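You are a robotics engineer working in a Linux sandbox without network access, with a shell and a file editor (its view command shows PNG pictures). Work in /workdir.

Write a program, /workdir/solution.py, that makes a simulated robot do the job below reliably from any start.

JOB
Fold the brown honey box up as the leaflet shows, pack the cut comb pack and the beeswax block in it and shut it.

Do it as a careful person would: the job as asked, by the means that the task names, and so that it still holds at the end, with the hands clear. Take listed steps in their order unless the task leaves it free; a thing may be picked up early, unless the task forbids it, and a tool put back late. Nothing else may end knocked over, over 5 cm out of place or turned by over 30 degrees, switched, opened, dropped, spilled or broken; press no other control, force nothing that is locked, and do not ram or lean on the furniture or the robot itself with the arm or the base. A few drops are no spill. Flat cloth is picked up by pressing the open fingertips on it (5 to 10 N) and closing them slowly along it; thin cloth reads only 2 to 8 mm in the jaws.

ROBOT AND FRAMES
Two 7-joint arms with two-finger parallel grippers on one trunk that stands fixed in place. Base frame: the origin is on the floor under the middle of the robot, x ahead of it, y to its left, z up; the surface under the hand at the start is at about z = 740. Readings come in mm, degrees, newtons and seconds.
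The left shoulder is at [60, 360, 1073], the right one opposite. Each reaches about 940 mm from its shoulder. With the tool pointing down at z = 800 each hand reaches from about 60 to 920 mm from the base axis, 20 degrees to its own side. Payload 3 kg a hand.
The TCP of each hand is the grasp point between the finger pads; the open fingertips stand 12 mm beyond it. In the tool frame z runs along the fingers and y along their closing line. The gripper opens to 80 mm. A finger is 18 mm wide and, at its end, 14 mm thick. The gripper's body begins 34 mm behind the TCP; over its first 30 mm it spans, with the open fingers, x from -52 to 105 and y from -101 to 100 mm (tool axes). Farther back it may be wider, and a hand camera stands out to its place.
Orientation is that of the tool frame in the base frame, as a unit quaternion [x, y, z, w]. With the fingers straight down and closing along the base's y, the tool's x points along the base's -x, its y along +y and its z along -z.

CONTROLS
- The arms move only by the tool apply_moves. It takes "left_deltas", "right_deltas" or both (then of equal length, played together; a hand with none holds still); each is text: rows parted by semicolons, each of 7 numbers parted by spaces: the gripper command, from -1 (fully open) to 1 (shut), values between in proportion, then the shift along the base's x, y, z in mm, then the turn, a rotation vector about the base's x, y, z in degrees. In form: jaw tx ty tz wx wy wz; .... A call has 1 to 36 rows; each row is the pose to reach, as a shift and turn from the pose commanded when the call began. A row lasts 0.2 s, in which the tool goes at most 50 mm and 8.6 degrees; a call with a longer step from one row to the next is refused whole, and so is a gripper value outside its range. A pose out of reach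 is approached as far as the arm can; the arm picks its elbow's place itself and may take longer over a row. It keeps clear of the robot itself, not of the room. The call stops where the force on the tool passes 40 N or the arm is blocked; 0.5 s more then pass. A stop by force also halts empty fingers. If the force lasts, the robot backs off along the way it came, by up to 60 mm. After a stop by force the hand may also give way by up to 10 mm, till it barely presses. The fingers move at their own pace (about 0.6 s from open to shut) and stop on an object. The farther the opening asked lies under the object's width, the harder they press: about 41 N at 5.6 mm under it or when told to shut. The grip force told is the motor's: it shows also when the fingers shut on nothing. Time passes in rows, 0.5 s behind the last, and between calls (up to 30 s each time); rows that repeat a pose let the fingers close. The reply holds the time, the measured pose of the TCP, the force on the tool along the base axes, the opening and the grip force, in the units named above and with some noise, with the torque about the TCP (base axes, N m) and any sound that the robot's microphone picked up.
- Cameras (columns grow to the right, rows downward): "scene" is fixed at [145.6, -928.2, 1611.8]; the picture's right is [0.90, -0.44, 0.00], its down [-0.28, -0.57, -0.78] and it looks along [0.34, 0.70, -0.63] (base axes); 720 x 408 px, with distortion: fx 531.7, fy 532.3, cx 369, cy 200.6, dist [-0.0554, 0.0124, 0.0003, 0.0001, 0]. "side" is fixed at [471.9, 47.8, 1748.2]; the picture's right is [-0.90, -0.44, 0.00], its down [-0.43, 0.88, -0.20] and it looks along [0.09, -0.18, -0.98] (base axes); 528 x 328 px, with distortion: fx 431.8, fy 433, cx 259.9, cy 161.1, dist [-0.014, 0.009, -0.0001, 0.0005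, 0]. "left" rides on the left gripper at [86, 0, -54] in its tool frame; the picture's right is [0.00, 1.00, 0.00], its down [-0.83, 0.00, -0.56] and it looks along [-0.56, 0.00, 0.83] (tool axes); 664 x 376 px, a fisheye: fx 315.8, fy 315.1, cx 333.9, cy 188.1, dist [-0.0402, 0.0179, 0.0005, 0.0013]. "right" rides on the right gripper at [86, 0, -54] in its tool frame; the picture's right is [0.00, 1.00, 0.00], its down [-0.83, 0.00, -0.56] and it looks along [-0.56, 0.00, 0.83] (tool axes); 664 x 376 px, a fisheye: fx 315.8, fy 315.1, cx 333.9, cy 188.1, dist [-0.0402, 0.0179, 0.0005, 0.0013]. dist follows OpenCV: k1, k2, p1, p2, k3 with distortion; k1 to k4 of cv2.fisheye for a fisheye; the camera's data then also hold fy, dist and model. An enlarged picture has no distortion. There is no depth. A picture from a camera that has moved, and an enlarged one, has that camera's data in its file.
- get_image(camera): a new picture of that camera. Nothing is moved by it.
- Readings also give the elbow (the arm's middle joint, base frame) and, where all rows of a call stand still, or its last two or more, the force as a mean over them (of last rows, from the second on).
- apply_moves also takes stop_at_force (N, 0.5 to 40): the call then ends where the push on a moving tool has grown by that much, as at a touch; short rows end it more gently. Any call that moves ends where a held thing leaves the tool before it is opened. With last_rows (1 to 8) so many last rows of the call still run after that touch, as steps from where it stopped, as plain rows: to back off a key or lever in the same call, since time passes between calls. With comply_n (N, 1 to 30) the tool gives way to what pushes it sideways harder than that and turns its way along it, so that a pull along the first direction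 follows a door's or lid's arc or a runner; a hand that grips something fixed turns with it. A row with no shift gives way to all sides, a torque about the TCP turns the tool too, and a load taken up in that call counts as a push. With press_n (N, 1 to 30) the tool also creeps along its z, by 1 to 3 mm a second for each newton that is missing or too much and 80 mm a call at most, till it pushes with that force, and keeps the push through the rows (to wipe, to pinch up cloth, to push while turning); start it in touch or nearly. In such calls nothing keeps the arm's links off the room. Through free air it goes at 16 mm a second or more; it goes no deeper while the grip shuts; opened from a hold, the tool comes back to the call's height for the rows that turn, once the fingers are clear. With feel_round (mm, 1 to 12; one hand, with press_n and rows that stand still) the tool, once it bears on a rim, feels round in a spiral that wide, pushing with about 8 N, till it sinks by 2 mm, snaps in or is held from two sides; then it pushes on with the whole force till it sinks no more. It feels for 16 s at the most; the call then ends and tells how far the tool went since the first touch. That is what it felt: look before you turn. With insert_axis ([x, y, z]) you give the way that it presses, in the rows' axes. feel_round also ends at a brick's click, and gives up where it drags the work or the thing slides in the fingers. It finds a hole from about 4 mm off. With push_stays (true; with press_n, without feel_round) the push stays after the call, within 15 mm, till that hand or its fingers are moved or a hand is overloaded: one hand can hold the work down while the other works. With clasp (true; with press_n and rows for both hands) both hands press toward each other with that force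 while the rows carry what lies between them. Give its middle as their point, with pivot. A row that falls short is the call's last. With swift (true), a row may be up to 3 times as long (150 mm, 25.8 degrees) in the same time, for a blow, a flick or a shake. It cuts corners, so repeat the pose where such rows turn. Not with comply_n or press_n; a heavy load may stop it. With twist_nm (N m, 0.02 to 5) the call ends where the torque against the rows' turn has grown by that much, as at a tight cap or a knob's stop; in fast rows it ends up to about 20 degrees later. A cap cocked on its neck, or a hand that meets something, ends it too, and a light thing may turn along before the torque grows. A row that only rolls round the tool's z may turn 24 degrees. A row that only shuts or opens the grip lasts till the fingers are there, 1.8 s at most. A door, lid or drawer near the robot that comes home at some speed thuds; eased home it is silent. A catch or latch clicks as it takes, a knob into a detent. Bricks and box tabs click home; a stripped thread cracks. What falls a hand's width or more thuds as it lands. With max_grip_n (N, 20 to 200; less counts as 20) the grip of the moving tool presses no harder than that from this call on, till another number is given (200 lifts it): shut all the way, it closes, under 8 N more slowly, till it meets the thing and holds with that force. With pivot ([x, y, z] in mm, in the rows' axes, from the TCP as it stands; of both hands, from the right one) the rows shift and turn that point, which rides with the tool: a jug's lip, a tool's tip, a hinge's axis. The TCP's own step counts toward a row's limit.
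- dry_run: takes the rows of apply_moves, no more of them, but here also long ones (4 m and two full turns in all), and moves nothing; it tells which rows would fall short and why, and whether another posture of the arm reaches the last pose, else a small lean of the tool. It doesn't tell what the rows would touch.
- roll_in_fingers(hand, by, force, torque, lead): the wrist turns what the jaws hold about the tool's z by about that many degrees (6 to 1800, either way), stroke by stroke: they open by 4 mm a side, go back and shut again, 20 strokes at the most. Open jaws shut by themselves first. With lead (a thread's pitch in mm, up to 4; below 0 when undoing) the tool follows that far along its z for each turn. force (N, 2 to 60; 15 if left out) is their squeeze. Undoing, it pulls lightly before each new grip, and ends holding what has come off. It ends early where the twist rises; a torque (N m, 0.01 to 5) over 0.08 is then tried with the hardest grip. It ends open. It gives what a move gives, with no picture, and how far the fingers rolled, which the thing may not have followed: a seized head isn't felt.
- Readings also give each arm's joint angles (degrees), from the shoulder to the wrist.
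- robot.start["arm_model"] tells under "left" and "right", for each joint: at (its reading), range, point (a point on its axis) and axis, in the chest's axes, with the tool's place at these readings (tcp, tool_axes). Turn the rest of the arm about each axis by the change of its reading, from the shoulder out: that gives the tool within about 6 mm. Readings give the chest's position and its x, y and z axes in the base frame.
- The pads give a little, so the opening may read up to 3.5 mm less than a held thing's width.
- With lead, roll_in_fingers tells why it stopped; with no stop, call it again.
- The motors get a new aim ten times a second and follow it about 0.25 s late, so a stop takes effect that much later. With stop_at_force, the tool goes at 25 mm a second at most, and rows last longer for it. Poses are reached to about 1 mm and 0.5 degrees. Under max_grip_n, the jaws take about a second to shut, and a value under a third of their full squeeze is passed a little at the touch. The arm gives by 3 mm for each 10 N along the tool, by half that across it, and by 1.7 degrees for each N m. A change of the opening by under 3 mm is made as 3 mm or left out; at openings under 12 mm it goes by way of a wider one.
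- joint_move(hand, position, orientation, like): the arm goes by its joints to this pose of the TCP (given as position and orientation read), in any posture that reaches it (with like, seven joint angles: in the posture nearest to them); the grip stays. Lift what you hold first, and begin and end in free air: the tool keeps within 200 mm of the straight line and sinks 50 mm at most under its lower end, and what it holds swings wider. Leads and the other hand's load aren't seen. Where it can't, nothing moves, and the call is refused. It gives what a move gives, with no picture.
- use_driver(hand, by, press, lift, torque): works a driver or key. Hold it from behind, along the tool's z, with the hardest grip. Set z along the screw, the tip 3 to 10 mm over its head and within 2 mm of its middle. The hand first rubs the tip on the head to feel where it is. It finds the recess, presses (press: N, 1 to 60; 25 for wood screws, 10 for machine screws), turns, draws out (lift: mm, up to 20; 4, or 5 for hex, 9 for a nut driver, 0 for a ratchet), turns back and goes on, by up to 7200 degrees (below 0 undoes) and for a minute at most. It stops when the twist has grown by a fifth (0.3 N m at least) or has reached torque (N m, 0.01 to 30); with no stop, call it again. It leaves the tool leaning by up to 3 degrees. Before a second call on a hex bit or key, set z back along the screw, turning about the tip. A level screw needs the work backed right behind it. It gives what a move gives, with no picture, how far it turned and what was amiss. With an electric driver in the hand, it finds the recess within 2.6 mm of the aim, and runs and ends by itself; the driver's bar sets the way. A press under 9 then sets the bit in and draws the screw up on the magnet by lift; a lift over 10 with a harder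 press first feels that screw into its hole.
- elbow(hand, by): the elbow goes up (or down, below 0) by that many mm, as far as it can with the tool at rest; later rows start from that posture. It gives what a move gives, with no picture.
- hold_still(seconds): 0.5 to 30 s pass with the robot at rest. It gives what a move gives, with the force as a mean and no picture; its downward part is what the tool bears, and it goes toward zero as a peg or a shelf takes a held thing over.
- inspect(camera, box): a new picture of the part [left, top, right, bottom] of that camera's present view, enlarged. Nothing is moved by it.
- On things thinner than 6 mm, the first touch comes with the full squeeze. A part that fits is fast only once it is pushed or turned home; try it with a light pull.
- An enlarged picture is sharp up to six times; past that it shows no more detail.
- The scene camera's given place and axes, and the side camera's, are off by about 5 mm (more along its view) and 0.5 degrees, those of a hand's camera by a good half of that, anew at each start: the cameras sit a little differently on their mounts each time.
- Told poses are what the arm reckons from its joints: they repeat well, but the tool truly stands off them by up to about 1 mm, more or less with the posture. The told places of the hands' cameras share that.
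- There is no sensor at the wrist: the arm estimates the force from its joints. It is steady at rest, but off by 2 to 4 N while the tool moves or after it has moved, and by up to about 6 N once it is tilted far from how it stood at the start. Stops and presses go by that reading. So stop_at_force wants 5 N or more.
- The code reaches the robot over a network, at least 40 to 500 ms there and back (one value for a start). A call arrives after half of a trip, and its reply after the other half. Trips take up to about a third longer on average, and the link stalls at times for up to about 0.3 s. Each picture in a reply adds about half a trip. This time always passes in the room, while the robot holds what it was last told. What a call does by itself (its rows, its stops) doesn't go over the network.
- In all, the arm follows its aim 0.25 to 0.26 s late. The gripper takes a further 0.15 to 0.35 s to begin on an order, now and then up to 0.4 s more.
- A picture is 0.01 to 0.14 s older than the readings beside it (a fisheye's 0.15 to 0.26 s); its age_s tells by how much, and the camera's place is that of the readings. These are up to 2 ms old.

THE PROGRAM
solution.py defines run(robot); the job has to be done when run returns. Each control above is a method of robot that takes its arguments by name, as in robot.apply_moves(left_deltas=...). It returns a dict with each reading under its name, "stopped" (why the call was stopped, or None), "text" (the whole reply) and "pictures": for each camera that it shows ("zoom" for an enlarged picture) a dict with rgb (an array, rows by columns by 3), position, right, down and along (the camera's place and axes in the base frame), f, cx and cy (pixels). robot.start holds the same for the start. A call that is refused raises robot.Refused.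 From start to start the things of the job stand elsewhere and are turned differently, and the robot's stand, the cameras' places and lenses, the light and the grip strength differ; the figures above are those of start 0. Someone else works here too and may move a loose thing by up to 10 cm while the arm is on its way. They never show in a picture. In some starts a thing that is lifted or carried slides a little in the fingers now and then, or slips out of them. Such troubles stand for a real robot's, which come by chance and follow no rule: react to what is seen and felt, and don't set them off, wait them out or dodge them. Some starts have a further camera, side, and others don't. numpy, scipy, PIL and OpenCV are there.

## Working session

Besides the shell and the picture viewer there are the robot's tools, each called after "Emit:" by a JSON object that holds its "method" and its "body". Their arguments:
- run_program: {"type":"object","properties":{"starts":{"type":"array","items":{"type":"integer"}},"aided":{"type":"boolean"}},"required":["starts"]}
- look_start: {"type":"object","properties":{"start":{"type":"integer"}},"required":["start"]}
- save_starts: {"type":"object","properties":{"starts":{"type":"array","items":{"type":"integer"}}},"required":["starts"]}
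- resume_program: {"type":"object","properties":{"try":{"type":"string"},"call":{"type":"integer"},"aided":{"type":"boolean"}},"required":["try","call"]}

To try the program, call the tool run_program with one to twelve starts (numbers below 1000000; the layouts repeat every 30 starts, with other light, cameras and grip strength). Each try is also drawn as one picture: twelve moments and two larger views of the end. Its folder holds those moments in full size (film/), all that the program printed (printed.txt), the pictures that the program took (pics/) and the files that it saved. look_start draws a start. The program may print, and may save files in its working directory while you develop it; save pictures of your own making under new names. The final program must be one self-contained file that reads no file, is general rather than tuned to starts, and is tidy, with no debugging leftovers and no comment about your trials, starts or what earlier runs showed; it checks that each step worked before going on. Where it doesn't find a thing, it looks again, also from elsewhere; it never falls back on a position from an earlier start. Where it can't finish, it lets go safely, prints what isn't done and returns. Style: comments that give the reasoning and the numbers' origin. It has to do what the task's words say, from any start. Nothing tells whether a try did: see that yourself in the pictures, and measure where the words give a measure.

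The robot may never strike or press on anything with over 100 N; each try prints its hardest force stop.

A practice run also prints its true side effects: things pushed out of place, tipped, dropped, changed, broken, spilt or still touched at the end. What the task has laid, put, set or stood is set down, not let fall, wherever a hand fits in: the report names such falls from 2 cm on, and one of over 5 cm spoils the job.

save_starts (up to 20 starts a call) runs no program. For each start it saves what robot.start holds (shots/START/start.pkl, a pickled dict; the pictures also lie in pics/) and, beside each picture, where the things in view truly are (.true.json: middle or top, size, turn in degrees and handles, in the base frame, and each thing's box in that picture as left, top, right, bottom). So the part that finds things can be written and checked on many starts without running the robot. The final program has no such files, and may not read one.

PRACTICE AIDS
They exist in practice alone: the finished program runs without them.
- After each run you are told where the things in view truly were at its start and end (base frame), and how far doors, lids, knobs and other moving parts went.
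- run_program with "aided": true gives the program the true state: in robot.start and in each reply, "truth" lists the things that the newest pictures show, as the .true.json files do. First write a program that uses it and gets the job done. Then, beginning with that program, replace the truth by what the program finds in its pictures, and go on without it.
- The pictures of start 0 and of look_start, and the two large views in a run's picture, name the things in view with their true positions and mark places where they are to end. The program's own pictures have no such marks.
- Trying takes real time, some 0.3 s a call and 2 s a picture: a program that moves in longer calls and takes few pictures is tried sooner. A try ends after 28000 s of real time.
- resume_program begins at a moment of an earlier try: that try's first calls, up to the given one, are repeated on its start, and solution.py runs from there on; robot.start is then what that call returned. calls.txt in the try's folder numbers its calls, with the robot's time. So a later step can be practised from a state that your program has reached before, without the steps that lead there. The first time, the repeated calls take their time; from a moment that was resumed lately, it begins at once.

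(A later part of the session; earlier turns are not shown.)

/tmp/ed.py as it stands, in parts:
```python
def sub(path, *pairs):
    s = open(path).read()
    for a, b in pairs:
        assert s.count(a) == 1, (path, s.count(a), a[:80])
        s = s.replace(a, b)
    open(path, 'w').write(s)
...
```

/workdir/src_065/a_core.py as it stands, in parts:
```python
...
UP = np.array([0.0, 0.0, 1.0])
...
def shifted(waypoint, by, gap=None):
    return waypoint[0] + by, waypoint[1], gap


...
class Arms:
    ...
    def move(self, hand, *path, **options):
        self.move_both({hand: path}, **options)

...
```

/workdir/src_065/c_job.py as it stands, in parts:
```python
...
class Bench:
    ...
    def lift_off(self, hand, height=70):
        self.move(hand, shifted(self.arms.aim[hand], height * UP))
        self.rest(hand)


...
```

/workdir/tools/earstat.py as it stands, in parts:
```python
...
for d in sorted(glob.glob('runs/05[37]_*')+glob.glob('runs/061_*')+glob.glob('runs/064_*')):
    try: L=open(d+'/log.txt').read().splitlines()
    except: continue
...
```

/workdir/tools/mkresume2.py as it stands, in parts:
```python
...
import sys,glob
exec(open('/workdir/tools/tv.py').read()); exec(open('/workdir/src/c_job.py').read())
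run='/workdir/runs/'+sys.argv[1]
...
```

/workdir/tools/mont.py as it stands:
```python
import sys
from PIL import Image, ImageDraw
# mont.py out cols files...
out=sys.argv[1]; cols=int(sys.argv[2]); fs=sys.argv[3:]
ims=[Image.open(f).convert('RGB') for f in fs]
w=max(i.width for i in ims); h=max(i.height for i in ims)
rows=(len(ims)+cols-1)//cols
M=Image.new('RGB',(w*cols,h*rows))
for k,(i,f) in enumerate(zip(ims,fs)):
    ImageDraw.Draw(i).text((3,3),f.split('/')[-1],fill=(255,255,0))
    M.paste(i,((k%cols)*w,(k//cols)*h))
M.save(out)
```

```bash
cd /workdir; cat src/b_vision.py
```

```text
# ---------------------------------------------------------------------------------------------- the blank

CARD = 3.0                                  # thickness of the card; the creases turn about its middle plane
HALF_X, HALF_Y, WALL = 76.5, 61.5, 43.1     # the bottom's creases and the height of the walls
EAR_Y, ROLL_Y, LID_Y, FLAP_Y, WING_X = 58.3, -108.0, 104.6, 217.5, 72.0     # the other creases, blank lying flat
LID = FLAP_Y - LID_Y
MIDDLE = 48.0       # Y of the flat blank's middle
SWEEP = 215.0       # the flat blank's corners lie within this radius of its middle
SIDE_NAMES = {1: "right", -1: "left"}


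def both_halves(*corners):
    return [(sign * x, y) for x, y in corners for sign in (1, -1)]


def panels():
    """name: (parent, a point of the crease, direction away from the crease, corners), traced from the flat blank."""
    found = {
        "bottom": (None, (0, 0), (0, 1), both_halves((HALF_X, -HALF_Y), (HALF_X, HALF_Y))),
        "front wall": ("bottom", (0, -HALF_Y), (0, -1), both_halves((78, -HALF_Y), (78, -104.6))),
        "wall top": ("front wall", (0, -104.6), (0, -1), both_halves((74, -104.6), (73.7, -111.3))),
        "inner wall": ("wall top", (0, -111.3), (0, -1), both_halves((73.7, -111.3), (70.8, -153))),
        "back wall": ("bottom", (0, HALF_Y), (0, 1), both_halves((76.3, HALF_Y), (76.3, LID_Y))),
        "lid": ("back wall", (0, LID_Y), (0, 1), both_halves((72.5, LID_Y), (72.5, FLAP_Y))),
        "flap": ("lid", (0, FLAP_Y), (0, 1), both_halves((67, FLAP_Y), (55.5, 251.5)))}
    for sign, side in SIDE_NAMES.items():
        for name, (parent, (x, y), (u, v), corners) in {
            "side": ("bottom", (HALF_X, 0), (1, 0), [(HALF_X, -59), (119.7, -59), (119.7, 59), (HALF_X, 59)]),
            "front ear": (side + " side", (0, -EAR_Y), (0, -1),
                          [(79.7, -EAR_Y), (117.7, -EAR_Y), (117.7, -94.7), (107.5, -114.7), (79.7, -114.7)]),
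            "back ear": (side + " side", (0, EAR_Y), (0, 1),
                         [(79.7, EAR_Y), (117.7, EAR_Y), (117.7, 88), (107.5, 108), (79.7, 108)]),
            "wing": ("lid", (WING_X, 0), (1, 0), [(WING_X, 109.5), (79, 111), (86, 115.5), (93, 123.5), (100.5, 135),
                                                  (107, 148), (107, 197), (WING_X, 210.5)]),
        }.items():
            found[f"{side} {name}"] = parent, (sign * x, y), (sign * u, v), [(sign * a, b) for a, b in corners]
    return found


def slab(corners, height):
    return np.array([(x, y, z) for z in (0.0, height) for x, y in corners])


PANELS = panels()
SLABS = {name: slab(panel[3], CARD) for name, panel in PANELS.items()}
CREASES = [name for name in PANELS if name != "bottom"]
PLACE = ["x", "y", "yaw"]
GOODS = {"comb pack": (82.0, 56.0, 20.0), "wax block": (80.0, 48.0, 17.0)}     # length, width, height


def frame_of(state):
    return Frame(state["x"], state["y"], state["yaw"])


def box_pieces(state):
    """Corners of every panel in the base frame. A state holds the box's place and the angle of each crease."""
    frame = frame_of(state)
    placed = {"bottom": (frame.axes, frame.origin)}
    for name in CREASES:
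        parent, (x, y), (u, v), _ = PANELS[name]
        axes, origin = placed[parent]
        pivot, folded = np.array([x, y, CARD / 2]), turn([v, -u, 0], state[name])
        placed[name] = axes @ folded, origin + axes @ (pivot - folded @ pivot)
    return [SLABS[name] @ axes.T + origin for name, (axes, origin) in placed.items()]


def block_pieces(name, floor):
    """The same for one of the goods, lying on a floor that high above the table."""
    length, width, height = GOODS[name]
    corners = slab(both_halves((length / 2, -width / 2), (length / 2, width / 2)), height) + floor * UP
    return lambda state: [corners @ frame_of(state).axes.T + frame_of(state).origin]


# ---------------------------------------------------------------------------------------------- vision

class View:
    """A hand camera's picture. Shapes are compared with it by the shadow they would cast on the table from the lens."""

    def __init__(self, picture, mount):
        self.picture = picture
        self.set_mount(mount)
        rgb = cv2.GaussianBlur(picture["rgb"].astype(np.float32), (0, 0), 0.8) + 1
        # The green table serves as colour reference, which takes out the camera's cast and exposure.
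        lit = rgb[rgb[..., 1] > 50]
        redness = lit[:, 0] / lit[:, 1]
        rgb /= np.median(lit[redness < np.percentile(redness, 10) + 0.06], axis=0)
        red, blue = np.log(rgb[..., 0] / rgb[..., 1]), np.log(rgb[..., 2] / rgb[..., 1])
        # Log colour ratios (red, blue) against the table: card (0.26, -0.11), wax and comb (0.3 to 0.4, -0.5),
        # card in shade (0.2, 0) and 0.7 times as bright, the comb's label (0.16, -0.04) and 1.7 times as bright,
        # the grey robot (0.12, 0.08).
        shaded = (red > 0.155) & (np.abs(blue - 0.01) < 0.05) & (rgb[..., 1] < 0.85)
        self.table = ((red < 0.08) & (np.abs(blue) < 0.12) & (rgb[..., 1] > 0.3)).astype(np.float32)
        self.card = ((red > 0.19) & (red < 0.42) & (blue > -0.28) & (blue < -0.03) | shaded).astype(np.float32)
        self.yellow = ((red > 0.18) & (blue < -0.28)).astype(np.float32)
        self.label = ((red > 0.1) & (red < 0.21) & (np.abs(blue + 0.06) < 0.09) & (rgb[..., 1] > 1.2)).astype(np.float32)
        self.warmth = rgb[..., 0] - rgb[..., 1]     # zero on the table, in shadow too, so edges are not biased

    def set_mount(self, mount):
        """Corrects the told camera pose by a shift (mm) and a turn (degrees) in the camera's own axes."""
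        told = np.column_stack([self.picture[axis] for axis in ("right", "down", "along")])
        self.position = self.picture["position"] + told @ mount[:3]
        self.axes = told @ cv2.Rodrigues(np.radians(mount[3:]))[0]

    def cast(self, points):
        rays = points - self.position
        return self.position[:2] + rays[..., :2] * (TABLE - self.position[2]) / np.minimum(rays[..., 2:], -1)

    def rays(self, xy, height=0.0):
        """Directions, in camera axes, to places at a height above the table."""
        return (np.concatenate([xy, np.full(xy.shape[:-1] + (1,), TABLE + height)], -1) - self.position) @ self.axes

    def sample(self, layer, xy, height=0.0):
        """Values of a picture layer at a 2-D array of places; zero outside the picture."""
        x, y, z = np.moveaxis(self.rays(xy, height), -1, 0)
        radius = np.hypot(x, y) + 1e-9
        angle = np.arctan2(radius, z)
        scale = angle * np.polyval([*self.picture["dist"][::-1], 1], angle ** 2) / radius
        columns = self.picture["cx"] + self.picture["f"] * x * scale
        rows = self.picture["cy"] + self.picture["fy"] * y * scale
        return cv2.remap(layer, columns.astype(np.float32), rows.astype(np.float32), cv2.INTER_LINEAR)


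class Grid:
    """A raster over a part of the table; its rows run along the base's y and its columns along x."""

    def __init__(self, low, high, cell):
        self.low, self.cell = np.asarray(low, float), cell
        self.xy = np.stack(np.meshgrid(*(np.arange(a, b, cell) for a, b in zip(low, high))), -1)

    def paint(self, shapes):
        mask = np.zeros(self.xy.shape[:2], np.uint8)
        for shape in shapes:
            corners = np.round((shape - self.low) / self.cell * 16).astype(np.int32)
            cv2.fillConvexPoly(mask, cv2.convexHull(corners), 1, shift=4)
        return mask


TABLE_GRID = Grid((150, -600), (950, 600), 4)


def best_match(layers, templates, period):
    """Slides and turns templates (convex shapes about the origin, one list per layer) over layers on TABLE_GRID.

    Returns the best place and the mean value of the layers under the templates there."""
    cell = TABLE_GRID.cell
    reach = cell * np.ceil(max(np.linalg.norm(shape, axis=1).max() for shapes in templates for shape in shapes) / cell)
    window = Grid((-reach, -reach), (reach + 1, reach + 1), cell)
    best = {}, -np.inf
    for yaw in range(0, period, 5):
        masks = [window.paint([shape @ turn(UP, yaw)[:2, :2].T for shape in shapes]).astype(np.float32)
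                 for shapes in templates]
        score = sum(cv2.filter2D(layer, -1, mask, borderType=cv2.BORDER_CONSTANT) for layer, mask in zip(layers, masks))
        score /= np.sum(masks)
        if score.max() > best[1]:
            x, y = TABLE_GRID.xy.reshape(-1, 2)[score.argmax()]
            best = {"x": x, "y": y, "yaw": wrap(yaw)}, score.max()
    return best


def climb(views, layers, grid, pieces, state, moves):
    """Makes the shape cover the most of the layers. Each move names values and the offsets to try on them."""
    maps = [view.sample(layer, grid.xy) for view, layer in zip(views, layers)]

    def cover(trial):
        corners = pieces(trial)
        return sum(values[grid.paint([view.cast(piece) for piece in corners]) > 0].sum()
                   for view, values in zip(views, maps))

    for move in moves:
        changes = sorted(itertools.product(*move.values()), key=np.linalg.norm)     # a tie goes to the least change
        state = max(({**state, **{name: state[name] + by for name, by in zip(move, change)}} for change in changes), key=cover)
    return state


def find_blank(views):
    """Rough place of the flat blank anywhere on the table, or None."""
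    evidence = np.clip(sum(view.sample(view.card - view.table, TABLE_GRID.xy) for view in views), -1, 1)
    place, score = best_match([evidence], [[corners[:, :2] for corners in SLABS.values()]], 360)
    return place if score > 0.6 else None


def find_block(name, views, floor=0.0):
    """Frame of one of the goods, its X along the long side, or None."""
    length, width, height = GOODS[name]

    def evidence(layer):
        return np.max([view.sample(getattr(view, layer), TABLE_GRID.xy, floor + height) for view in views], axis=0)

    def band(first, last):
        return np.array([(x, y) for x in (first, last) for y in (-width / 2 + 3, width / 2 - 3)])

    if name == "comb pack":     # orange ends, and a pale label across the middle 30 mm
        ends = np.maximum(evidence("yellow"), 0.6 * evidence("card"))       # glare on the film pales them to card colour
        place, score = best_match([ends, evidence("label") - ends], [[band(-38, -19), band(19, 38)], [band(-11, 11)]], 180)
    else:
        place, score = best_match([evidence("yellow") - evidence("label")], [[band(3 - length / 2, length / 2 - 3)]], 180)
    if score < 0.7:
        return None
    grid = Grid((place["x"] - 90, place["y"] - 90), (place["x"] + 90, place["y"] + 90), 0.75)
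    layers = [1.3 * np.maximum(view.yellow, view.label * (name == "comb pack")) - 0.3 - 0.7 * view.table for view in views]
    moves = [{key: step * np.arange(-3, 4)} for step in (2, 1, 0.4) for key in PLACE]
    return frame_of(climb(views, layers, grid, block_pieces(name, floor), place, moves))


def outline(view, pieces):
    """Points on the rim of the pieces' joint shadow, as weights of the pieces' corners, and the outward normals."""
    shadows = [view.cast(piece) for piece in pieces]
    firsts = np.cumsum([0] + [len(piece) for piece in pieces])
    weights, normals, hulls = [], [], []
    for shadow, first in zip(shadows, firsts):
        ring = cv2.convexHull(shadow.astype(np.float32), returnPoints=False)[:, 0]
        sides = shadow[np.roll(ring, -1)] - shadow[ring]
        lengths = np.linalg.norm(sides, axis=1)
        outward = sides[:, ::-1] * [1, -1] / lengths[:, None]
        hulls.append((outward, (outward * shadow[ring]).sum(1)))
        for a, b, length, normal in zip(ring, np.roll(ring, -1), lengths, outward):
            for along in np.arange(2.5, length - 2, 4) / length:
                weight = np.zeros(firsts[-1])
                weight[[first + a, first + b]] = 1 - along, along
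                weights.append(weight)
                normals.append(normal)
    weights, normals = np.array(weights), np.array(normals)
    points = view.cast(weights @ np.vstack(pieces))
    free = np.ones(len(points), bool)
    for margin in (0.2, 2.5, 5):    # also drops the rims of slits, which are too narrow to show the table
        for outward, limits in hulls:
            free &= ((points + margin * normals) @ outward.T > limits).any(1)
    return weights[free], normals[free]


def find_edges(view, pieces, reach):
    """Searches across the expected rim for steps from card to table.

    Returns the rim points that found one (weights, normals), the rays to the steps, and how many points were in plain view."""
    weights, normals = outline(view, pieces)
    points = view.cast(weights @ np.vstack(pieces))
    pixel = np.linalg.norm(view.rays(points), axis=1) / view.picture["f"]      # mm on the table
    count = int(reach / np.median(pixel)) + 4
    offsets = np.arange(-count, count + 1) * pixel[:, None]
    lines = points[:, None] + offsets[..., None] * normals[:, None]
    across = normals[:, None, ::-1] * [1, -1]
    warmth = np.mean([view.sample(view.warmth, lines + side * across) for side in (-1.2, 0, 1.2)], axis=0)
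    card, table = view.sample(view.card, lines) > 0.5, view.sample(view.table, lines) > 0.5
    drop = warmth[:, 2:-4] - warmth[:, 4:-2]
    is_step = (card[:, :-6] | card[:, 1:-5]) & table[:, 6:] & (drop > 0.05)
    is_step &= (drop >= np.roll(drop, 1, axis=1)) & (drop >= np.roll(drop, -1, axis=1))
    is_step[:, [0, -1]] = False
    found = np.flatnonzero(is_step.any(1))
    nearest = np.where(is_step, np.abs(offsets[:, 3:-3]), np.inf).argmin(1)[found]
    before, peak, after = (drop[found, nearest + i] for i in (-1, 0, 1))
    distance = offsets[found, nearest + 3] + pixel[found] * 0.5 * (after - before) / (2 * peak - before - after + 1e-6)
    plain = (card | table)[:, [count - 3, count + 3]].all(1).sum()
    return weights[found], normals[found], view.rays(points[found] + distance[:, None] * normals[found]), plain


def fit_box(views, state, spread, mount=None):
    """Fits the values named in spread (their prior standard deviations) to the box's rim in the views.

    With a mount, the camera's six mount errors are fitted too. Returns the state, the mount and the share of
    the visible rim that agrees."""
    names = list(spread)
    prior = np.array([state[name] for name in names] + [0.0] * 6 * (mount is not None))
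    sigma = np.array([*spread.values()] + [3, 3, 3, 0.3, 0.3, 0.3] * (mount is not None))     # as told of the mounts
    values = prior.copy()
    if mount is not None:
        values[-6:] = mount

    def pieces_for(trial):
        if mount is not None:
            for view in views:
                view.set_mount(trial[-6:])
        return box_pieces({**state, **dict(zip(names, trial))})

    def misses(trial):
        corners = np.vstack(pieces_for(trial))
        return np.concatenate([
            ((view.cast(weights @ corners) - view.cast(view.position + rays @ view.axes.T)) * normals).sum(1)
            for view, (weights, normals, rays, _) in zip(views, edges)])

    for reach in (14, 10, 7, 5, 3, 2.5):
        pieces = pieces_for(values)
        edges = [find_edges(view, pieces, reach) for view in views]
        miss = misses(values)
        slopes = np.column_stack([(misses(values + 0.05 * unit) - miss) / 0.05 for unit in np.eye(len(values))])
        change = np.zeros(len(values))
        for scale in reach / np.array([2, 3, 4, 4]):    # robust least squares: far-off edges lose their weight
            weighted = slopes.T / (1 + ((miss + slopes @ change) / scale) ** 2) ** 2
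            change = -np.linalg.solve(weighted @ slopes + np.diag(sigma ** -2.0),
                                      weighted @ miss + (values - prior) / sigma ** 2)
        values = values + change
    agreeing = np.sum(np.abs(misses(values)) < 1.5) / max(sum(edge[3] for edge in edges), 40)
    return {**state, **dict(zip(names, values))}, values[-6:] if mount is not None else None, agreeing
```

```bash
cd /workdir; grep -H "STOP" runs/057_*/log.txt runs/061_*/log.txt | sed 's/runs\///; s/\/log.txt//; s/the force on the tool passed its limit at/F/' | cut -c1-220
```

```text
057_start30:288  624.4 lock_front:1083 box 537 -46 742 y0.4 t0 R(-0.5 -63.1 17.2)(-0.5 -51.6 17.2) g11.5 f3.0 F(2 1 1) iw=106 STOP stopped in row 1 (right hand): the held thing left the tool; the commanded pose is now th
057_start30:491 1021.3 carry:703 box 542 -67 741 y4.0 t0 R(60.8 -260.7 21.6)(17.4 -257.6 21.6) g43.5 f0.0 F(2 2 -1) STOP stopped in row 4 (right hand): the held thing left the tool; the commanded pose is now the
057_start35:275  700.7 lock_front:1080 box 488 -38 741 y2.1 t0 R(-0.9 -62.7 19.6)(-1.0 -34.7 22.1) g28.1 f2.1 F(-1 0 2) ls=87 lfe=92 rs=87 rfe=92 fw=90 wt=68 iw=75 STOP stopped in row 2 (right hand): the held thing left 
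057_start37:301  732.0 lock_front:1080 box 473 -39 742 y0.7 t0 R(1.3 -63.0 22.0)(1.3 -37.7 24.5) g25.4 f2.9 F(0 -0 2) ls=86 rfe=89 lfe=89 rs=86 fw=88 iw=92 wt=54 STOP stopped in row 2 (right hand): the held thing left th
057_start37:305  737.9 lock_front:1080 box 474 -38 742 y1.1 t0 R(-1.0 -62.5 16.8)(-0.9 -51.4 16.8) g11.1 f3.5 F(0 -1 1) ls=88 rfe=90 lfe=90 rs=88 fw=90 iw=119 wt=56 STOP stopped in row 2 (right hand): the held thing left
057_start39:288  624.6 lock_front:1080 box 538 -40 743 y2.1 t1 R(-0.4 -62.4 15.9)(-0.3 -43.4 16.5) g19.0 f2.3 F(1 -1 1) ls=77 rs=88 fw=88 wt=73 iw=91 STOP stopped in row 2 (right hand): the held thing left the tool; the 
057_start39:292  630.8 lock_front:1083 box 538 -40 743 y2.1 t2 R(-1.0 -62.3 16.9)(-1.0 -49.4 16.9) g12.9 f2.0 F(0 -0 -1) ls=76 bw=1 l=0 STOP stopped in row 5 (right hand): the held thing left the tool; the commanded pose
057_start41:314  670.3 lock_front:1080 box 473 -42 742 y0.0 t0 R(-0.3 -63.5 17.2)(-0.3 -48.8 17.2) g14.7 f2.5 F(1 0 1) iw=116 wt=53 fw=90 ls=88 rs=88 STOP stopped in row 2 (right hand): the held thing left the tool; the 
057_start42: 97  179.4 bite:826 box 405 75 741 y-67.7 t0 R(-43.5 0.1 3.0)(-105.7 0.8 1.4) g62.2 f0.0 F(-1 -3 7) ls=36 STOP stopped in row 1 (right hand): F 40 N (the reading
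057_start42:291  655.5 lock_front:1080 box 459 -42 742 y-1.4 t0 R(-0.2 -63.2 16.2)(-0.2 -48.8 16.2) g14.4 f1.4 F(1 2 -1) rs=88 ls=88 fw=90 wt=53 iw=116 STOP stopped in row 2 (right hand): the held thing left the tool; th
057_start42:296  663.5 lock_front:1085 box 459 -43 741 y-1.4 t0 R(-0.2 -63.3 13.1)(-0.2 -49.9 13.0) g13.4 f2.1 F(-0 1 0) ls=88 fw=90 wt=54 iw=119 STOP stopped in row 2 (right hand): the held thing left the tool; the comm
057_start44:286  657.7 lock_front:1080 box 474 -41 742 y0.0 t0 R(0.1 -63.0 16.3)(0.2 -45.8 16.9) g17.2 f2.5 F(-1 -2 0) rs=87 rfe=90 fw=89 ls=87 lfe=90 wt=57 iw=108 STOP stopped in row 2 (right hand): the held thing left 
057_start44:289  662.4 lock_front:1080 box 474 -40 742 y0.0 t1 R(0.7 -63.4 16.8)(0.8 -51.4 16.8) g12.0 f3.3 F(-1 -1 -1) rs=88 fw=90 ls=88 iw=118 STOP stopped in row 2 (right hand): the held thing left the tool; the comma
057_start44:324  724.2 stroke:847 box 474 -42 742 y0.7 t0 L(53.3 172.2 5.1)(100.5 171.8 13.7) g48.0 f0.1 F(0 0 4) rlw=1 STOP stopped in row 10 (left hand): F 40 N (the reading
057_start44:377  838.6 stroke:847 box 472 -47 742 y2.1 t0 L(-53.3 170.0 14.3)(-45.2 170.0 11.8) g8.5 f43.0 F(-3 2 15) llw=148 STOP stopped in row 10 (left hand): the held thing left the tool; the commanded pose is now th
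057_start45:180  373.1 act:1013 box 505 -58 742 y3.5 t0 L(-29.1 85.5 11.6)(-29.1 85.5 11.6) g0.0 f32.6 F(1 0 1) ls=84 lbe=70 STOP stopped in row 23 (right hand): F 40 N (the readin
057_start45:306  676.0 lock_front:1080 box 488 -40 742 y0.5 t1 R(-2.0 -63.1 17.2)(-2.0 -49.8 17.2) g13.3 f3.0 F(-1 -1 -1) ls=88 bw=1 fw=90 rs=88 iw=111 STOP stopped in row 2 (right hand): the held thing left the tool; th
057_start45:309  681.3 lock_front:1083 box 488 -40 742 y0.5 t0 R(-1.5 -62.9 17.4)(-1.6 -50.0 17.4) g12.9 f2.1 F(-1 -2 1) bw=0 wt=58 iw=114 STOP stopped in row 5 (right hand): the held thing left the tool; the commanded p
057_start47:298  650.2 lock_front:1083 box 475 -39 742 y-0.4 t0 R(-0.5 -63.1 17.1)(-0.6 -50.3 17.0) g12.8 f2.4 F(-0 -0 0) ls=88 l=0 wt=56 iw=116 rs=88 STOP stopped in row 3 (right hand): the held thing left the tool; the
057_start47:304  658.3 lock_front:1085 box 476 -39 742 y0.0 t0 R(-0.0 -62.7 10.8)(0.0 -49.9 10.7) g12.8 f2.3 F(-1 -0 1) wt=56 STOP stopped in row 2 (right hand): the held thing left the tool; the commanded pose is now th
057_start48:274  698.5 lock_front:1080 box 493 -39 742 y1.1 t0 R(0.4 -64.9 24.8)(0.4 -30.3 29.6) g34.9 f1.2 F(3 2 -0) rs=84 rfe=89 ls=84 lfe=89 fw=87 wt=47 iw=82 STOP stopped in row 2 (right hand): the held thing left th
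057_start48:275  699.4 lock_front:1080 box 493 -39 741 y1.1 t0 L(-41.2 162.4 2.7)(38.8 161.8 2.7) g80.0 f0.2 F(-0 -1 2) iw=77 STOP stopped in row 1 (right hand): the held thing left the tool; the commanded pose is now th
057_start48:276  700.8 lock_front:1080 box 493 -39 742 y1.1 t0 R(0.4 -64.2 25.5)(0.4 -30.4 30.3) g34.1 f3.4 F(2 5 -0) fw=86 wt=48 iw=82 STOP stopped in row 2 (right hand): the held thing left the tool; the commanded pose
057_start48:282  710.5 lock_front:1080 box 493 -42 742 y0.7 t0 R(-0.9 -63.1 16.0)(-1.0 -43.8 16.6) g19.3 f1.8 F(2 1 0) rs=88 rfe=90 ls=88 lfe=90 fw=89 wt=53 iw=109 STOP stopped in row 2 (right hand): the held thing left 
057_start50:274  651.5 lock_front:1080 box 489 -34 741 y2.1 t0 R(-1.4 -63.7 14.8)(-1.4 -51.3 15.2) g12.4 f1.0 F(-0 1 0) rs=87 ls=87 lfe=90 rfe=90 fw=90 wt=54 iw=119 STOP stopped in row 2 (right hand): the held thing left
061_start31:268  587.4 lock_front:1088 box 494 -40 741 y3.9 t0 R(1.1 -64.4 26.3)(1.2 -30.3 30.9) g34.4 f0.9 F(-3 1 2) rs=83 lfe=89 ls=83 rfe=89 wt=42 fw=87 iw=86 STOP stopped in row 2 (right hand): the held thing left th
061_start31:272  593.6 lock_front:1088 box 494 -38 742 y3.9 t0 R(-0.5 -63.2 14.3)(-0.5 -44.7 14.9) g18.6 f3.2 F(1 1 -0) rs=87 ls=87 wt=54 iw=109 STOP stopped in row 2 (right hand): the held thing left the tool; the comma
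061_start31:275  597.7 lock_front:1088 box 494 -38 743 y3.9 t1 R(0.5 -62.4 17.5)(0.5 -50.9 17.5) g11.5 f4.5 F(-1 1 1) fw=90 iw=120 bw=1 STOP stopped in row 2 (right hand): the held thing left the tool; the commanded pose
061_start32:176  340.6 stroke:850 box 528 -45 741 y-0.4 t0 R(111.0 1.4 18.3)(60.4 1.3 6.0) g52.0 f0.1 F(-1 1 5) rs=0 STOP stopped in row 11 (right hand): F 40 N (the readin
061_start32:189  367.0 stroke:850 box 518 -44 741 y-1.4 t0 R(112.0 1.9 16.9)(61.1 1.2 5.5) g52.2 f0.0 F(-3 -3 6) rs=1 STOP stopped in row 10 (right hand): F 40 N (the readin
061_start33:288  672.9 lock_front:1088 box 490 -40 741 y0.4 t0 R(0.4 -63.2 23.1)(0.4 -29.8 27.7) g33.7 f2.1 F(0 0 1) ls=84 lfe=91 fw=89 wt=48 rs=84 iw=83 rfe=91 STOP stopped in row 2 (right hand): the held thing left the
061_start33:292  679.8 lock_front:1088 box 490 -39 742 y0.4 t0 R(0.9 -63.7 15.7)(0.9 -44.8 16.4) g18.9 f3.3 F(-0 0 -1) ls=87 lfe=90 fw=89 wt=57 rs=87 iw=105 rfe=90 STOP stopped in row 2 (right hand): the held thing left 
061_start43: 84  167.0 stroke:850 box 479 25 741 y-170.0 t0 R(47.4 0.5 9.9)(95.0 1.2 37.1) g54.8 f0.1 F(-1 -3 6) rs=35 STOP stopped in row 22 (right hand): F 40 N (the readin
061_start43:174  382.1 lift_off:662 box 481 -45 742 y2.1 t0 L(-39.1 151.0 3.0)(40.8 151.2 3.2) g79.9 f0.0 F(-0 -2 -2) STOP stopped in row 2 (left hand): F 40 N (the readings
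061_start43:309  742.2 lock_front:1088 box 459 -46 741 y0.0 t0 R(1.3 -64.2 24.7)(1.2 -30.2 29.4) g34.4 f1.6 F(1 0 1) iw=84 lfe=89 wt=47 fw=86 rfe=89 ls=85 rs=85 STOP stopped in row 2 (right hand): the held thing left the
061_start43:314  751.0 lock_front:1088 box 459 -46 743 y0.0 t1 R(0.9 -62.3 16.3)(0.9 -50.8 16.3) g11.5 f5.7 F(0 1 1) iw=121 wt=53 fw=90 ls=87 bw=1 rs=87 STOP stopped in row 2 (right hand): the held thing left the tool; t
061_start51:275  700.2 lock_front:1088 box 450 -41 742 y-1.8 t0 R(0.0 -63.2 15.4)(-0.1 -44.7 16.1) g18.5 f2.8 F(-1 -1 1) rfe=89 lfe=89 iw=83 wt=80 STOP stopped in row 2 (right hand): the held thing left the tool; the com
061_start52:154  281.7 stroke:850 box 518 -45 741 y0.4 t0 R(-58.0 1.0 3.3)(-118.4 1.2 6.3) g60.5 f0.0 F(-3 1 1) ls=19 STOP stopped in row 5 (right hand): F 40 N (the reading
061_start52:331  706.3 lock_front:1088 box 491 -39 741 y0.0 t0 R(2.0 -64.5 26.6)(1.9 -30.6 31.2) g34.2 f0.8 F(2 2 2) ls=84 rs=84 lfe=90 rfe=90 fw=88 wt=44 iw=83 STOP stopped in row 2 (right hand): the held thing left the
061_start52:336  712.7 lock_front:1088 box 491 -40 742 y0.4 t0 R(1.2 -62.7 16.0)(1.2 -50.4 16.0) g12.3 f2.8 F(0 -0 -1) ls=88 rs=88 fw=90 wt=57 iw=116 STOP stopped in row 2 (right hand): the held thing left the tool; the 
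061_start52:459  952.8 stroke:850 box 493 -73 742 y-0.4 t0 L(2.1 190.2 4.5)(1.9 231.9 10.1) g42.0 f0.0 F(-3 2 3) lf=69 STOP stopped in row 16 (left hand): F 40 N (the reading
061_start52:536 1136.7 carry:706 box 492 -56 741 y0.0 t0 R(-3.8 -158.5 20.5)(-36.0 -158.4 20.5) g32.2 f0.1 F(-1 0 -1) STOP stopped in row 9 (right hand): the held thing left the tool; the commanded pose is now the
061_start53:284  650.1 lock_front:1088 box 488 -41 743 y1.1 t1 R(0.6 -63.1 16.9)(0.6 -51.9 16.9) g11.2 f3.1 F(1 -1 -1) bw=1 ls=88 iw=109 fw=90 rs=88 STOP stopped in row 2 (right hand): the held thing left the tool; the c
061_start53:300  672.2 lock_front:1105 box 490 -41 742 y1.4 t0 R(0.4 -65.4 13.9)(0.3 -52.2 13.8) g13.2 f0.2 F(1 0 -0) l=1 bw=-1 iw=98 wt=81 fw=89 STOP stopped in row 1 (right hand): F 40 N (the reading
061_start55:300  651.0 lock_front:1088 box 489 -39 742 y0.7 t0 R(1.5 -63.8 20.7)(1.4 -37.3 23.0) g26.6 f2.4 F(0 -1 0) iw=90 wt=56 fw=88 lfe=89 rfe=89 rs=86 ls=86 STOP stopped in row 2 (right hand): the held thing left th
061_start56: 82  129.8 bite:829 box 427 121 741 y-57.7 t0 R(-51.2 -0.2 2.7)(-123.8 1.1 0.9) g72.6 f0.1 F(1 -0 2) STOP stopped in row 1 (right hand): F 40 N (the reading
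061_start57:284  634.1 lock_front:1088 box 473 -40 742 y0.0 t0 R(1.0 -63.9 21.8)(0.9 -35.6 24.1) g28.4 f1.2 F(-1 0 2) rfe=89 rs=85 iw=94 wt=48 fw=88 ls=85 lfe=89 STOP stopped in row 2 (right hand): the held thing left th
061_start57:288  640.2 lock_front:1088 box 473 -39 742 y0.0 t0 R(0.8 -63.5 15.9)(0.8 -53.1 15.9) g10.4 f3.7 F(0 1 1) rs=88 iw=119 wt=58 fw=90 ls=88 STOP stopped in row 2 (right hand): the held thing left the tool; the co
061_start58:290  621.9 lock_front:1091 box 513 -40 742 y-1.4 t0 R(0.7 -62.9 16.6)(0.6 -49.1 16.6) g13.8 f2.4 F(-1 1 2) wt=53 iw=117 STOP stopped in row 2 (right hand): the held thing left the tool; the commanded pose is 
061_start58:373  782.1 stroke:850 box 534 -47 742 y0.7 t0 L(45.3 173.2 7.6)(58.4 173.0 11.8) g13.8 f0.8 F(3 -1 4) rlw=146 STOP stopped in row 9 (left hand): the held thing left the tool; the commanded pose is now the 
061_start58:374  783.1 stroke:850 box 533 -48 742 y0.7 t0 R(-76.6 -281.0 230.4)(-156.5 -279.9 230.4) g79.9 f0.0 F(-1 3 4) rlw=142 STOP stopped in row 1 (left hand): the held thing left the tool; the commanded pose is now
```

```bash
cd /workdir; ls view | head -60; ls runs | head -12; ls runs/001*/pics 2>/dev/null | head
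```

```text
a.png
b.png
m.png
m_533_right.png
m_535_right.png
m_542_right.png
ortho.png
rect.png
scenes.png
003_start6
004_start5
005_start5
006_start5
007_start5
008_start5
009_start5
010_start5
011_start5
012_start5
013_start5
014_start5
```

```bash
cd /workdir; ls runs/003_start6/pics runs/004_start5/pics | head -40; ls pics | head; ls shots/5/pics
```

```text
runs/003_start6/pics:
000_left.json
000_left.png
000_right.json
000_right.png
000_scene.json
000_scene.png
000_side.json
000_side.png
001_zoom.json
001_zoom.png
002_zoom.json
002_zoom.png
003_zoom.json
003_zoom.png
004_zoom.json
004_zoom.png
005_zoom.json
005_zoom.png
006_zoom.json
006_zoom.png
007_zoom.json
007_zoom.png

runs/004_start5/pics:
000_left.json
000_left.png
000_right.json
000_right.png
000_scene.json
000_scene.png
000_side.json
000_side.png
002_right.json
002_right.png
003_zoom.json
003_zoom.png
004_zoom.json
004_zoom.png
005_zoom.json
000_left.json
000_left.png
000_left.true.json
000_right.json
000_right.png
000_right.true.json
000_scene.json
000_scene.png
000_scene.true.json
000_side.json
000_side.png
000_side.true.json
```

```bash
cd /workdir; python3 tools/mont.py view/leaf.png 3 runs/003_start6/pics/00[1-7]_zoom.png; python3 -c "
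from PIL import Image; print(Image.open('view/leaf.png').size)"
```

```text
(2160, 1233)
```

View /workdir/view/leaf.png

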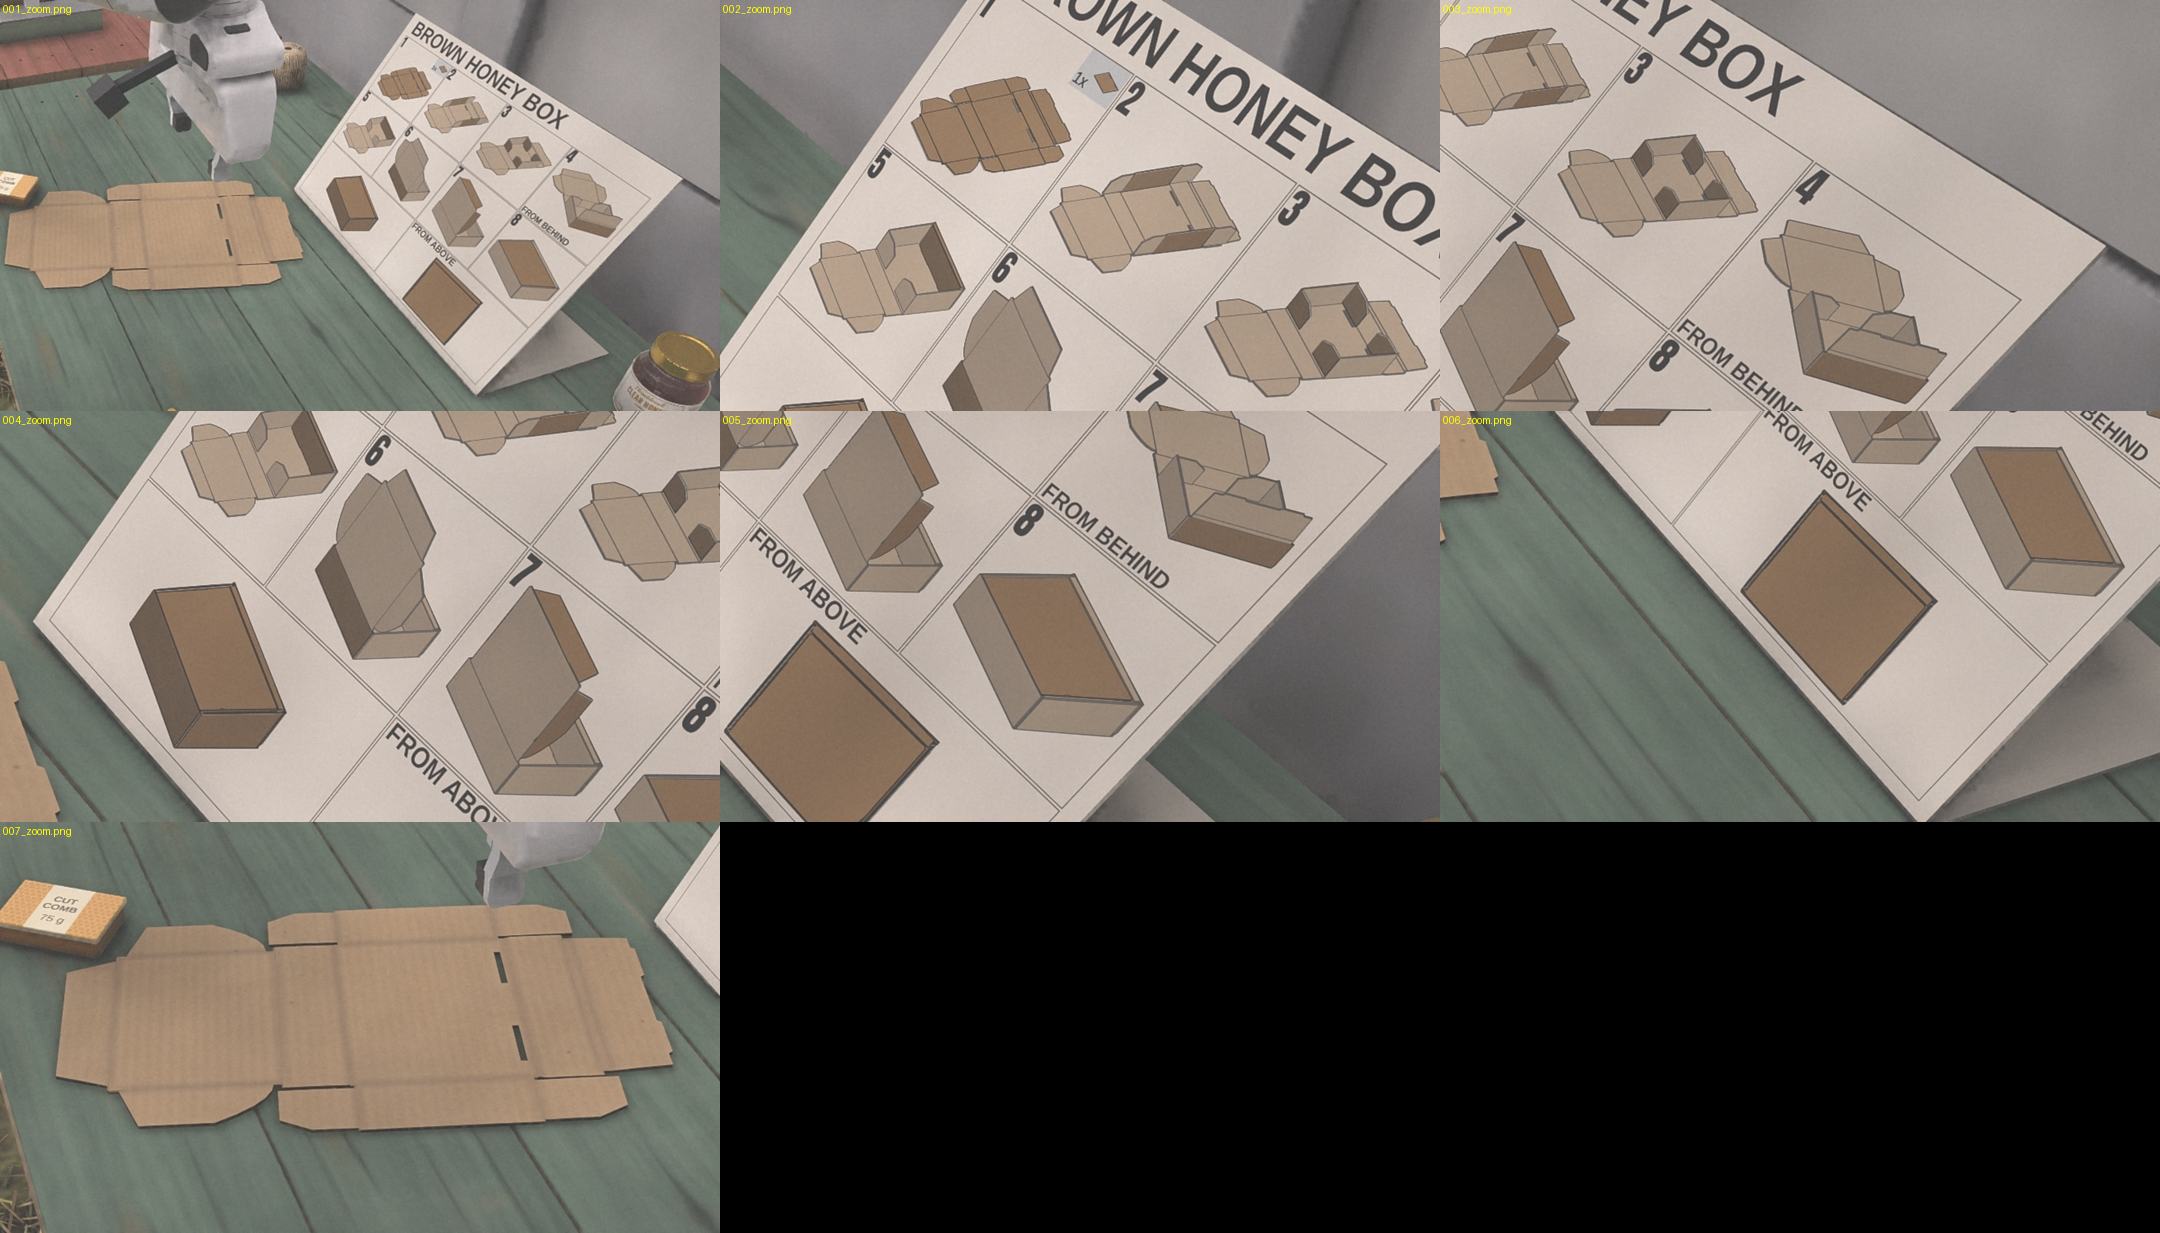

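```bash
cd /workdir; cat > /tmp/p.py <<'E'
exec(open('tools/ed.py').read())
sub('src/c_job.py',('''        self.move(hand, shifted(self.arms.aim[hand], height * UP))
''','''        """Takes the pressure off gently, then leaves."""
        self.move(hand, *(shifted(self.arms.aim[hand], z * UP) for z in (3, 6, 10, height)))
'''))
E
python3 /tmp/p.py; rm -rf src_068; cp -r src src_068
tail -3 runs/064_start59/calls.txt; tail -8 runs/064_start59/log.txt | cut -c1-200; cat tools/mkresume.py; grep -n "seat_front" runs/061_start53/log.txt runs/061_start31/log.txt | cut -c1-120; sed -n 343,350p runs/061_start31/log.txt | cut -c1-150
```

```text
364 806.1 s apply_moves
365 807.6 s joint_move
366 807.8 s get_image
 78  795.5 view:518 box 542 -27 742 y1.1 t0 get_image 
 79  800.5 view:516 box 542 -27 742 y1.1 t0 R(5.6 -57.4 205.3)(-26.1 16.2 205.1) g80.1 f0.1 F(1 -0 -2) 
 80  801.9 view:516 box 542 -27 742 y1.1 t0 R(-12.9 -59.9 204.7)(-12.8 20.2 204.4) g80.1 f0.1 F(1 -1 -3) 
 81  801.9 view:518 box 542 -27 742 y1.1 t0 get_image 
    SEE 542.2 -26.2 y1.0 err(0.2 0.7 -0.0) fw=90/89 wt=87/86 iw=92/93 rs=90/89 rfe=85/90 rbe=72/76 ls=89/89 lfe=84/90 lbe=77/78 ag 0.94 0.94 True
 82  806.1 rest:525 box 542 -27 742 y1.1 t0 R(-89.8 -422.0 229.5)(-169.9 -420.8 229.7) g80.1 f0.0 F(-0 -1 -0) [ 5 -25 -20 157 -12 47 -95] [ 18 -28 -33 157 -20 49 -90]
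 83  807.6 rest:532 box 542 -27 742 y1.1 t0 joint_move [ 5 -25 -20 157 -12 47 -95] [ -5 -24 -10 157  -6  46 -100]
 84  807.6 run:1522 box 542 -27 742 y1.1 t0 get_image 
"""usage: mkresume.py RUN CALL  -> prints dev code that rebuilds the job's state at that call"""
import sys,pickle,re,numpy as np
run,call='/workdir/runs/'+sys.argv[1],int(sys.argv[2])
f=open(run+'/looks.pkl','rb'); last=None
try:
    while 1:
        x=pickle.load(f)
        if x[0]<=call: last=x
except EOFError: pass
near,far=re.search(r'near far (\S+) (\S+)',open(run+'/log.txt').read()).groups()
print('''
def resumed(robot):
    j=Packer(robot); j.arms.job=j; note_truth(robot.start)
    j.state=%r
    j.mounts={h:np.array(m) for h,m in %r.items()}
    j.near,j.far=%s,%s; j.work=Frame(min(max(470, j.near + 165), j.far - 205), -45, 0)
    for h in HANDS: j.arms.read_aim(h)
    return j
'''%({k:float(v) for k,v in last[3].items()},{h:[float(v) for v in m] for h,m in last[4].items()},near,far))
runs/061_start31/log.txt:330:302  641.8 seat_front:1114 box 495 -38 742 y4.3 t0 R(33.9 -54.5 50.9)(-34.0 -54.6 50.9) g67
runs/061_start31/log.txt:331:303  645.0 seat_front:1116 box 495 -38 741 y4.3 t0 R(34.5 -53.4 46.4)(-33.4 -53.4 46.4) g67
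runs/061_start31/log.txt:332:304  646.0 seat_front:1116 box 495 -38 741 y4.3 t0 R(34.5 -53.3 46.0)(-33.4 -53.3 46.0) g67
runs/061_start31/log.txt:333:305  646.9 seat_front:1116 box 495 -38 741 y4.3 t0 R(34.6 -53.2 45.9)(-33.3 -53.2 45.9) g67
runs/061_start31/log.txt:334:306  647.7 seat_front:1116 box 495 -38 741 y4.3 t0 R(34.4 -53.4 45.9)(-33.5 -53.4 45.7) g67
runs/061_start31/log.txt:335:307  650.2 seat_front:1119 box 495 -38 741 y3.9 t0 RF29 hold_still wt=88 
runs/061_start31/log.txt:336:308  652.2 seat_front:1120 box 495 -38 742 y4.3 t0 R(33.8 -54.7 52.3)(-34.1 -54.8 52.3) g67
314  661.4 rest:526 box 495 -38 742 y4.3 t0 L(-86.6 375.4 229.5)(-7.1 369.7 229.7) g79.7 f0.0 F(-1 0 0) [ 11 -26 -6 159 -4 46 -82] [ 13 -26 -9 159 -5 
315  664.6 slide:886 box 495 -38 742 y4.3 t0 R(120.8 1.7 15.1)(40.8 1.8 15.3) g80.0 f0.1 F(-0 3 2) 
316  666.0 slide:887 box 495 -38 742 y4.3 t0 R(120.9 0.8 9.8)(40.9 1.0 9.8) g80.0 f0.1 F(0 2 -2) 
317  671.4 slide:888 box 499 -38 741 y4.3 t0 R(78.1 1.2 9.6)(75.3 1.2 9.6) g2.8 f21.7 F(0 2 -1) rs=90 
318  672.4 slide:891 box 499 -38 744 y3.9 t0 R(78.1 1.7 12.9)(75.3 1.7 12.9) g2.8 f22.0 F(-0 3 -1) 
319  673.3 slide:893 box 472 -46 745 y0.0 t0 R(77.9 0.6 13.6)(75.1 0.6 13.6) g2.8 f21.8 F(-0 1 -2) 
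320  674.9 slide:895 box 472 -47 742 y-0.4 t0 R(116.7 1.9 13.5)(36.7 1.7 13.1) g80.0 f0.1 F(-1 1 -1) 
321  676.1 slide:896 box 472 -47 742 y-0.4 t0 R(116.7 2.5 103.0)(36.7 2.3 102.6) g80.0 f0.1 F(-0 3 1) 
```

```bash
cd /workdir; python3 tools/mkresume2.py 064_start59 2>&1 | tail -12; cat tools/mkresume2.py; grep -h "near far" runs/061_start59/log.txt | cut -c1-400
```

```text
def resumed(robot):
    j=Packer(robot); j.arms.job=j; note_truth(robot.start)
    j.mounts={h:np.array(m) for h,m in {'left': [-2.576, 0.202, -5.111, 0.002, 0.177, -0.089], 'right': [-1.019, 0.065, -5.435, -0.02, -0.003, -0.009]}.items()}
    j.near,j.far=374,900; j.work=Frame(min(max(470, j.near + 165), j.far - 205), -45, 0)
    for h in HANDS: j.arms.read_aim(h)
    for c in ('scene','left','right'): j.arms.call('get_image',camera=c)
    B=true_frame(); j.state.update(x=B.origin[0],y=B.origin[1],yaw=B.yaw)
    for n in CREASES: j.state[n]=TRUTH.get(TN[n],{}).get('now',89)
    return j

"""usage: mkresume2.py RUN  -> dev code that rebuilds the job for a clean (unlogged) run: mounts from its survey pictures, state from truth"""
import sys,glob
exec(open('/workdir/tools/tv.py').read()); exec(open('/workdir/src/c_job.py').read())
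run='/workdir/runs/'+sys.argv[1]
pp=[p[:-4] for p in sorted(glob.glob(run+'/pics/*.png')) if not p.split('/')[-1].startswith('000')][:8]
views=[View(load(p),np.zeros(6)) for p in pp]
state={**FLAT,**find_blank(views[:2])}; mounts={}
for hand,first,three in (('left',views[0],views[2:5]),('right',views[1],views[5:8])):
    state,mounts[hand],ag=fit_box(three+[first],state,{"x":15,"y":15,"yaw":5},np.zeros(6))
x, y = np.moveaxis(TABLE_GRID.xy, -1, 0)
green = np.max([view.sample(view.table, TABLE_GRID.xy) for view in views], axis=0) > 0.5
solid = cv2.morphologyEx(green.astype(np.uint8), cv2.MORPH_OPEN, np.ones((11, 11)))
near = x[0, np.argmax(solid[np.abs(y[:, 0]) < 400].mean(0) > 0.4)]
covered = ~green & (TABLE_GRID.paint([piece[:, :2] for piece in box_pieces(state)]) == 0)
bulky = cv2.morphologyEx(covered.astype(np.uint8), cv2.MORPH_OPEN, np.ones((15, 15))) > 0
far = np.min(x[bulky & (x > near + 300) & (np.abs(y) < 220)], initial=900)
print('''
def resumed(robot):
    j=Packer(robot); j.arms.job=j; note_truth(robot.start)
    j.mounts={h:np.array(m) for h,m in %r.items()}
    j.near,j.far=%s,%s; j.work=Frame(min(max(470, j.near + 165), j.far - 205), -45, 0)
    for h in HANDS: j.arms.read_aim(h)
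    for c in ('scene','left','right'): j.arms.call('get_image',camera=c)
    B=true_frame(); j.state.update(x=B.origin[0],y=B.origin[1],yaw=B.yaw)
    for n in CREASES: j.state[n]=TRUTH.get(TN[n],{}).get('now',89)
    return j
'''%({h:[round(float(v),3) for v in m] for h,m in mounts.items()},near,far))
    SEE 601.5 -16.0 y-74.2 err(-0.6 1.7 -0.2)  ag 0.95 0.97 {'left': array([-0.5,  3. ,  1.3, -0.2,  0.3, -0.2]), 'right': array([-2.6,  0.2, -5.2, -0.1,  0.2, -0.2])} near far 370 900
```

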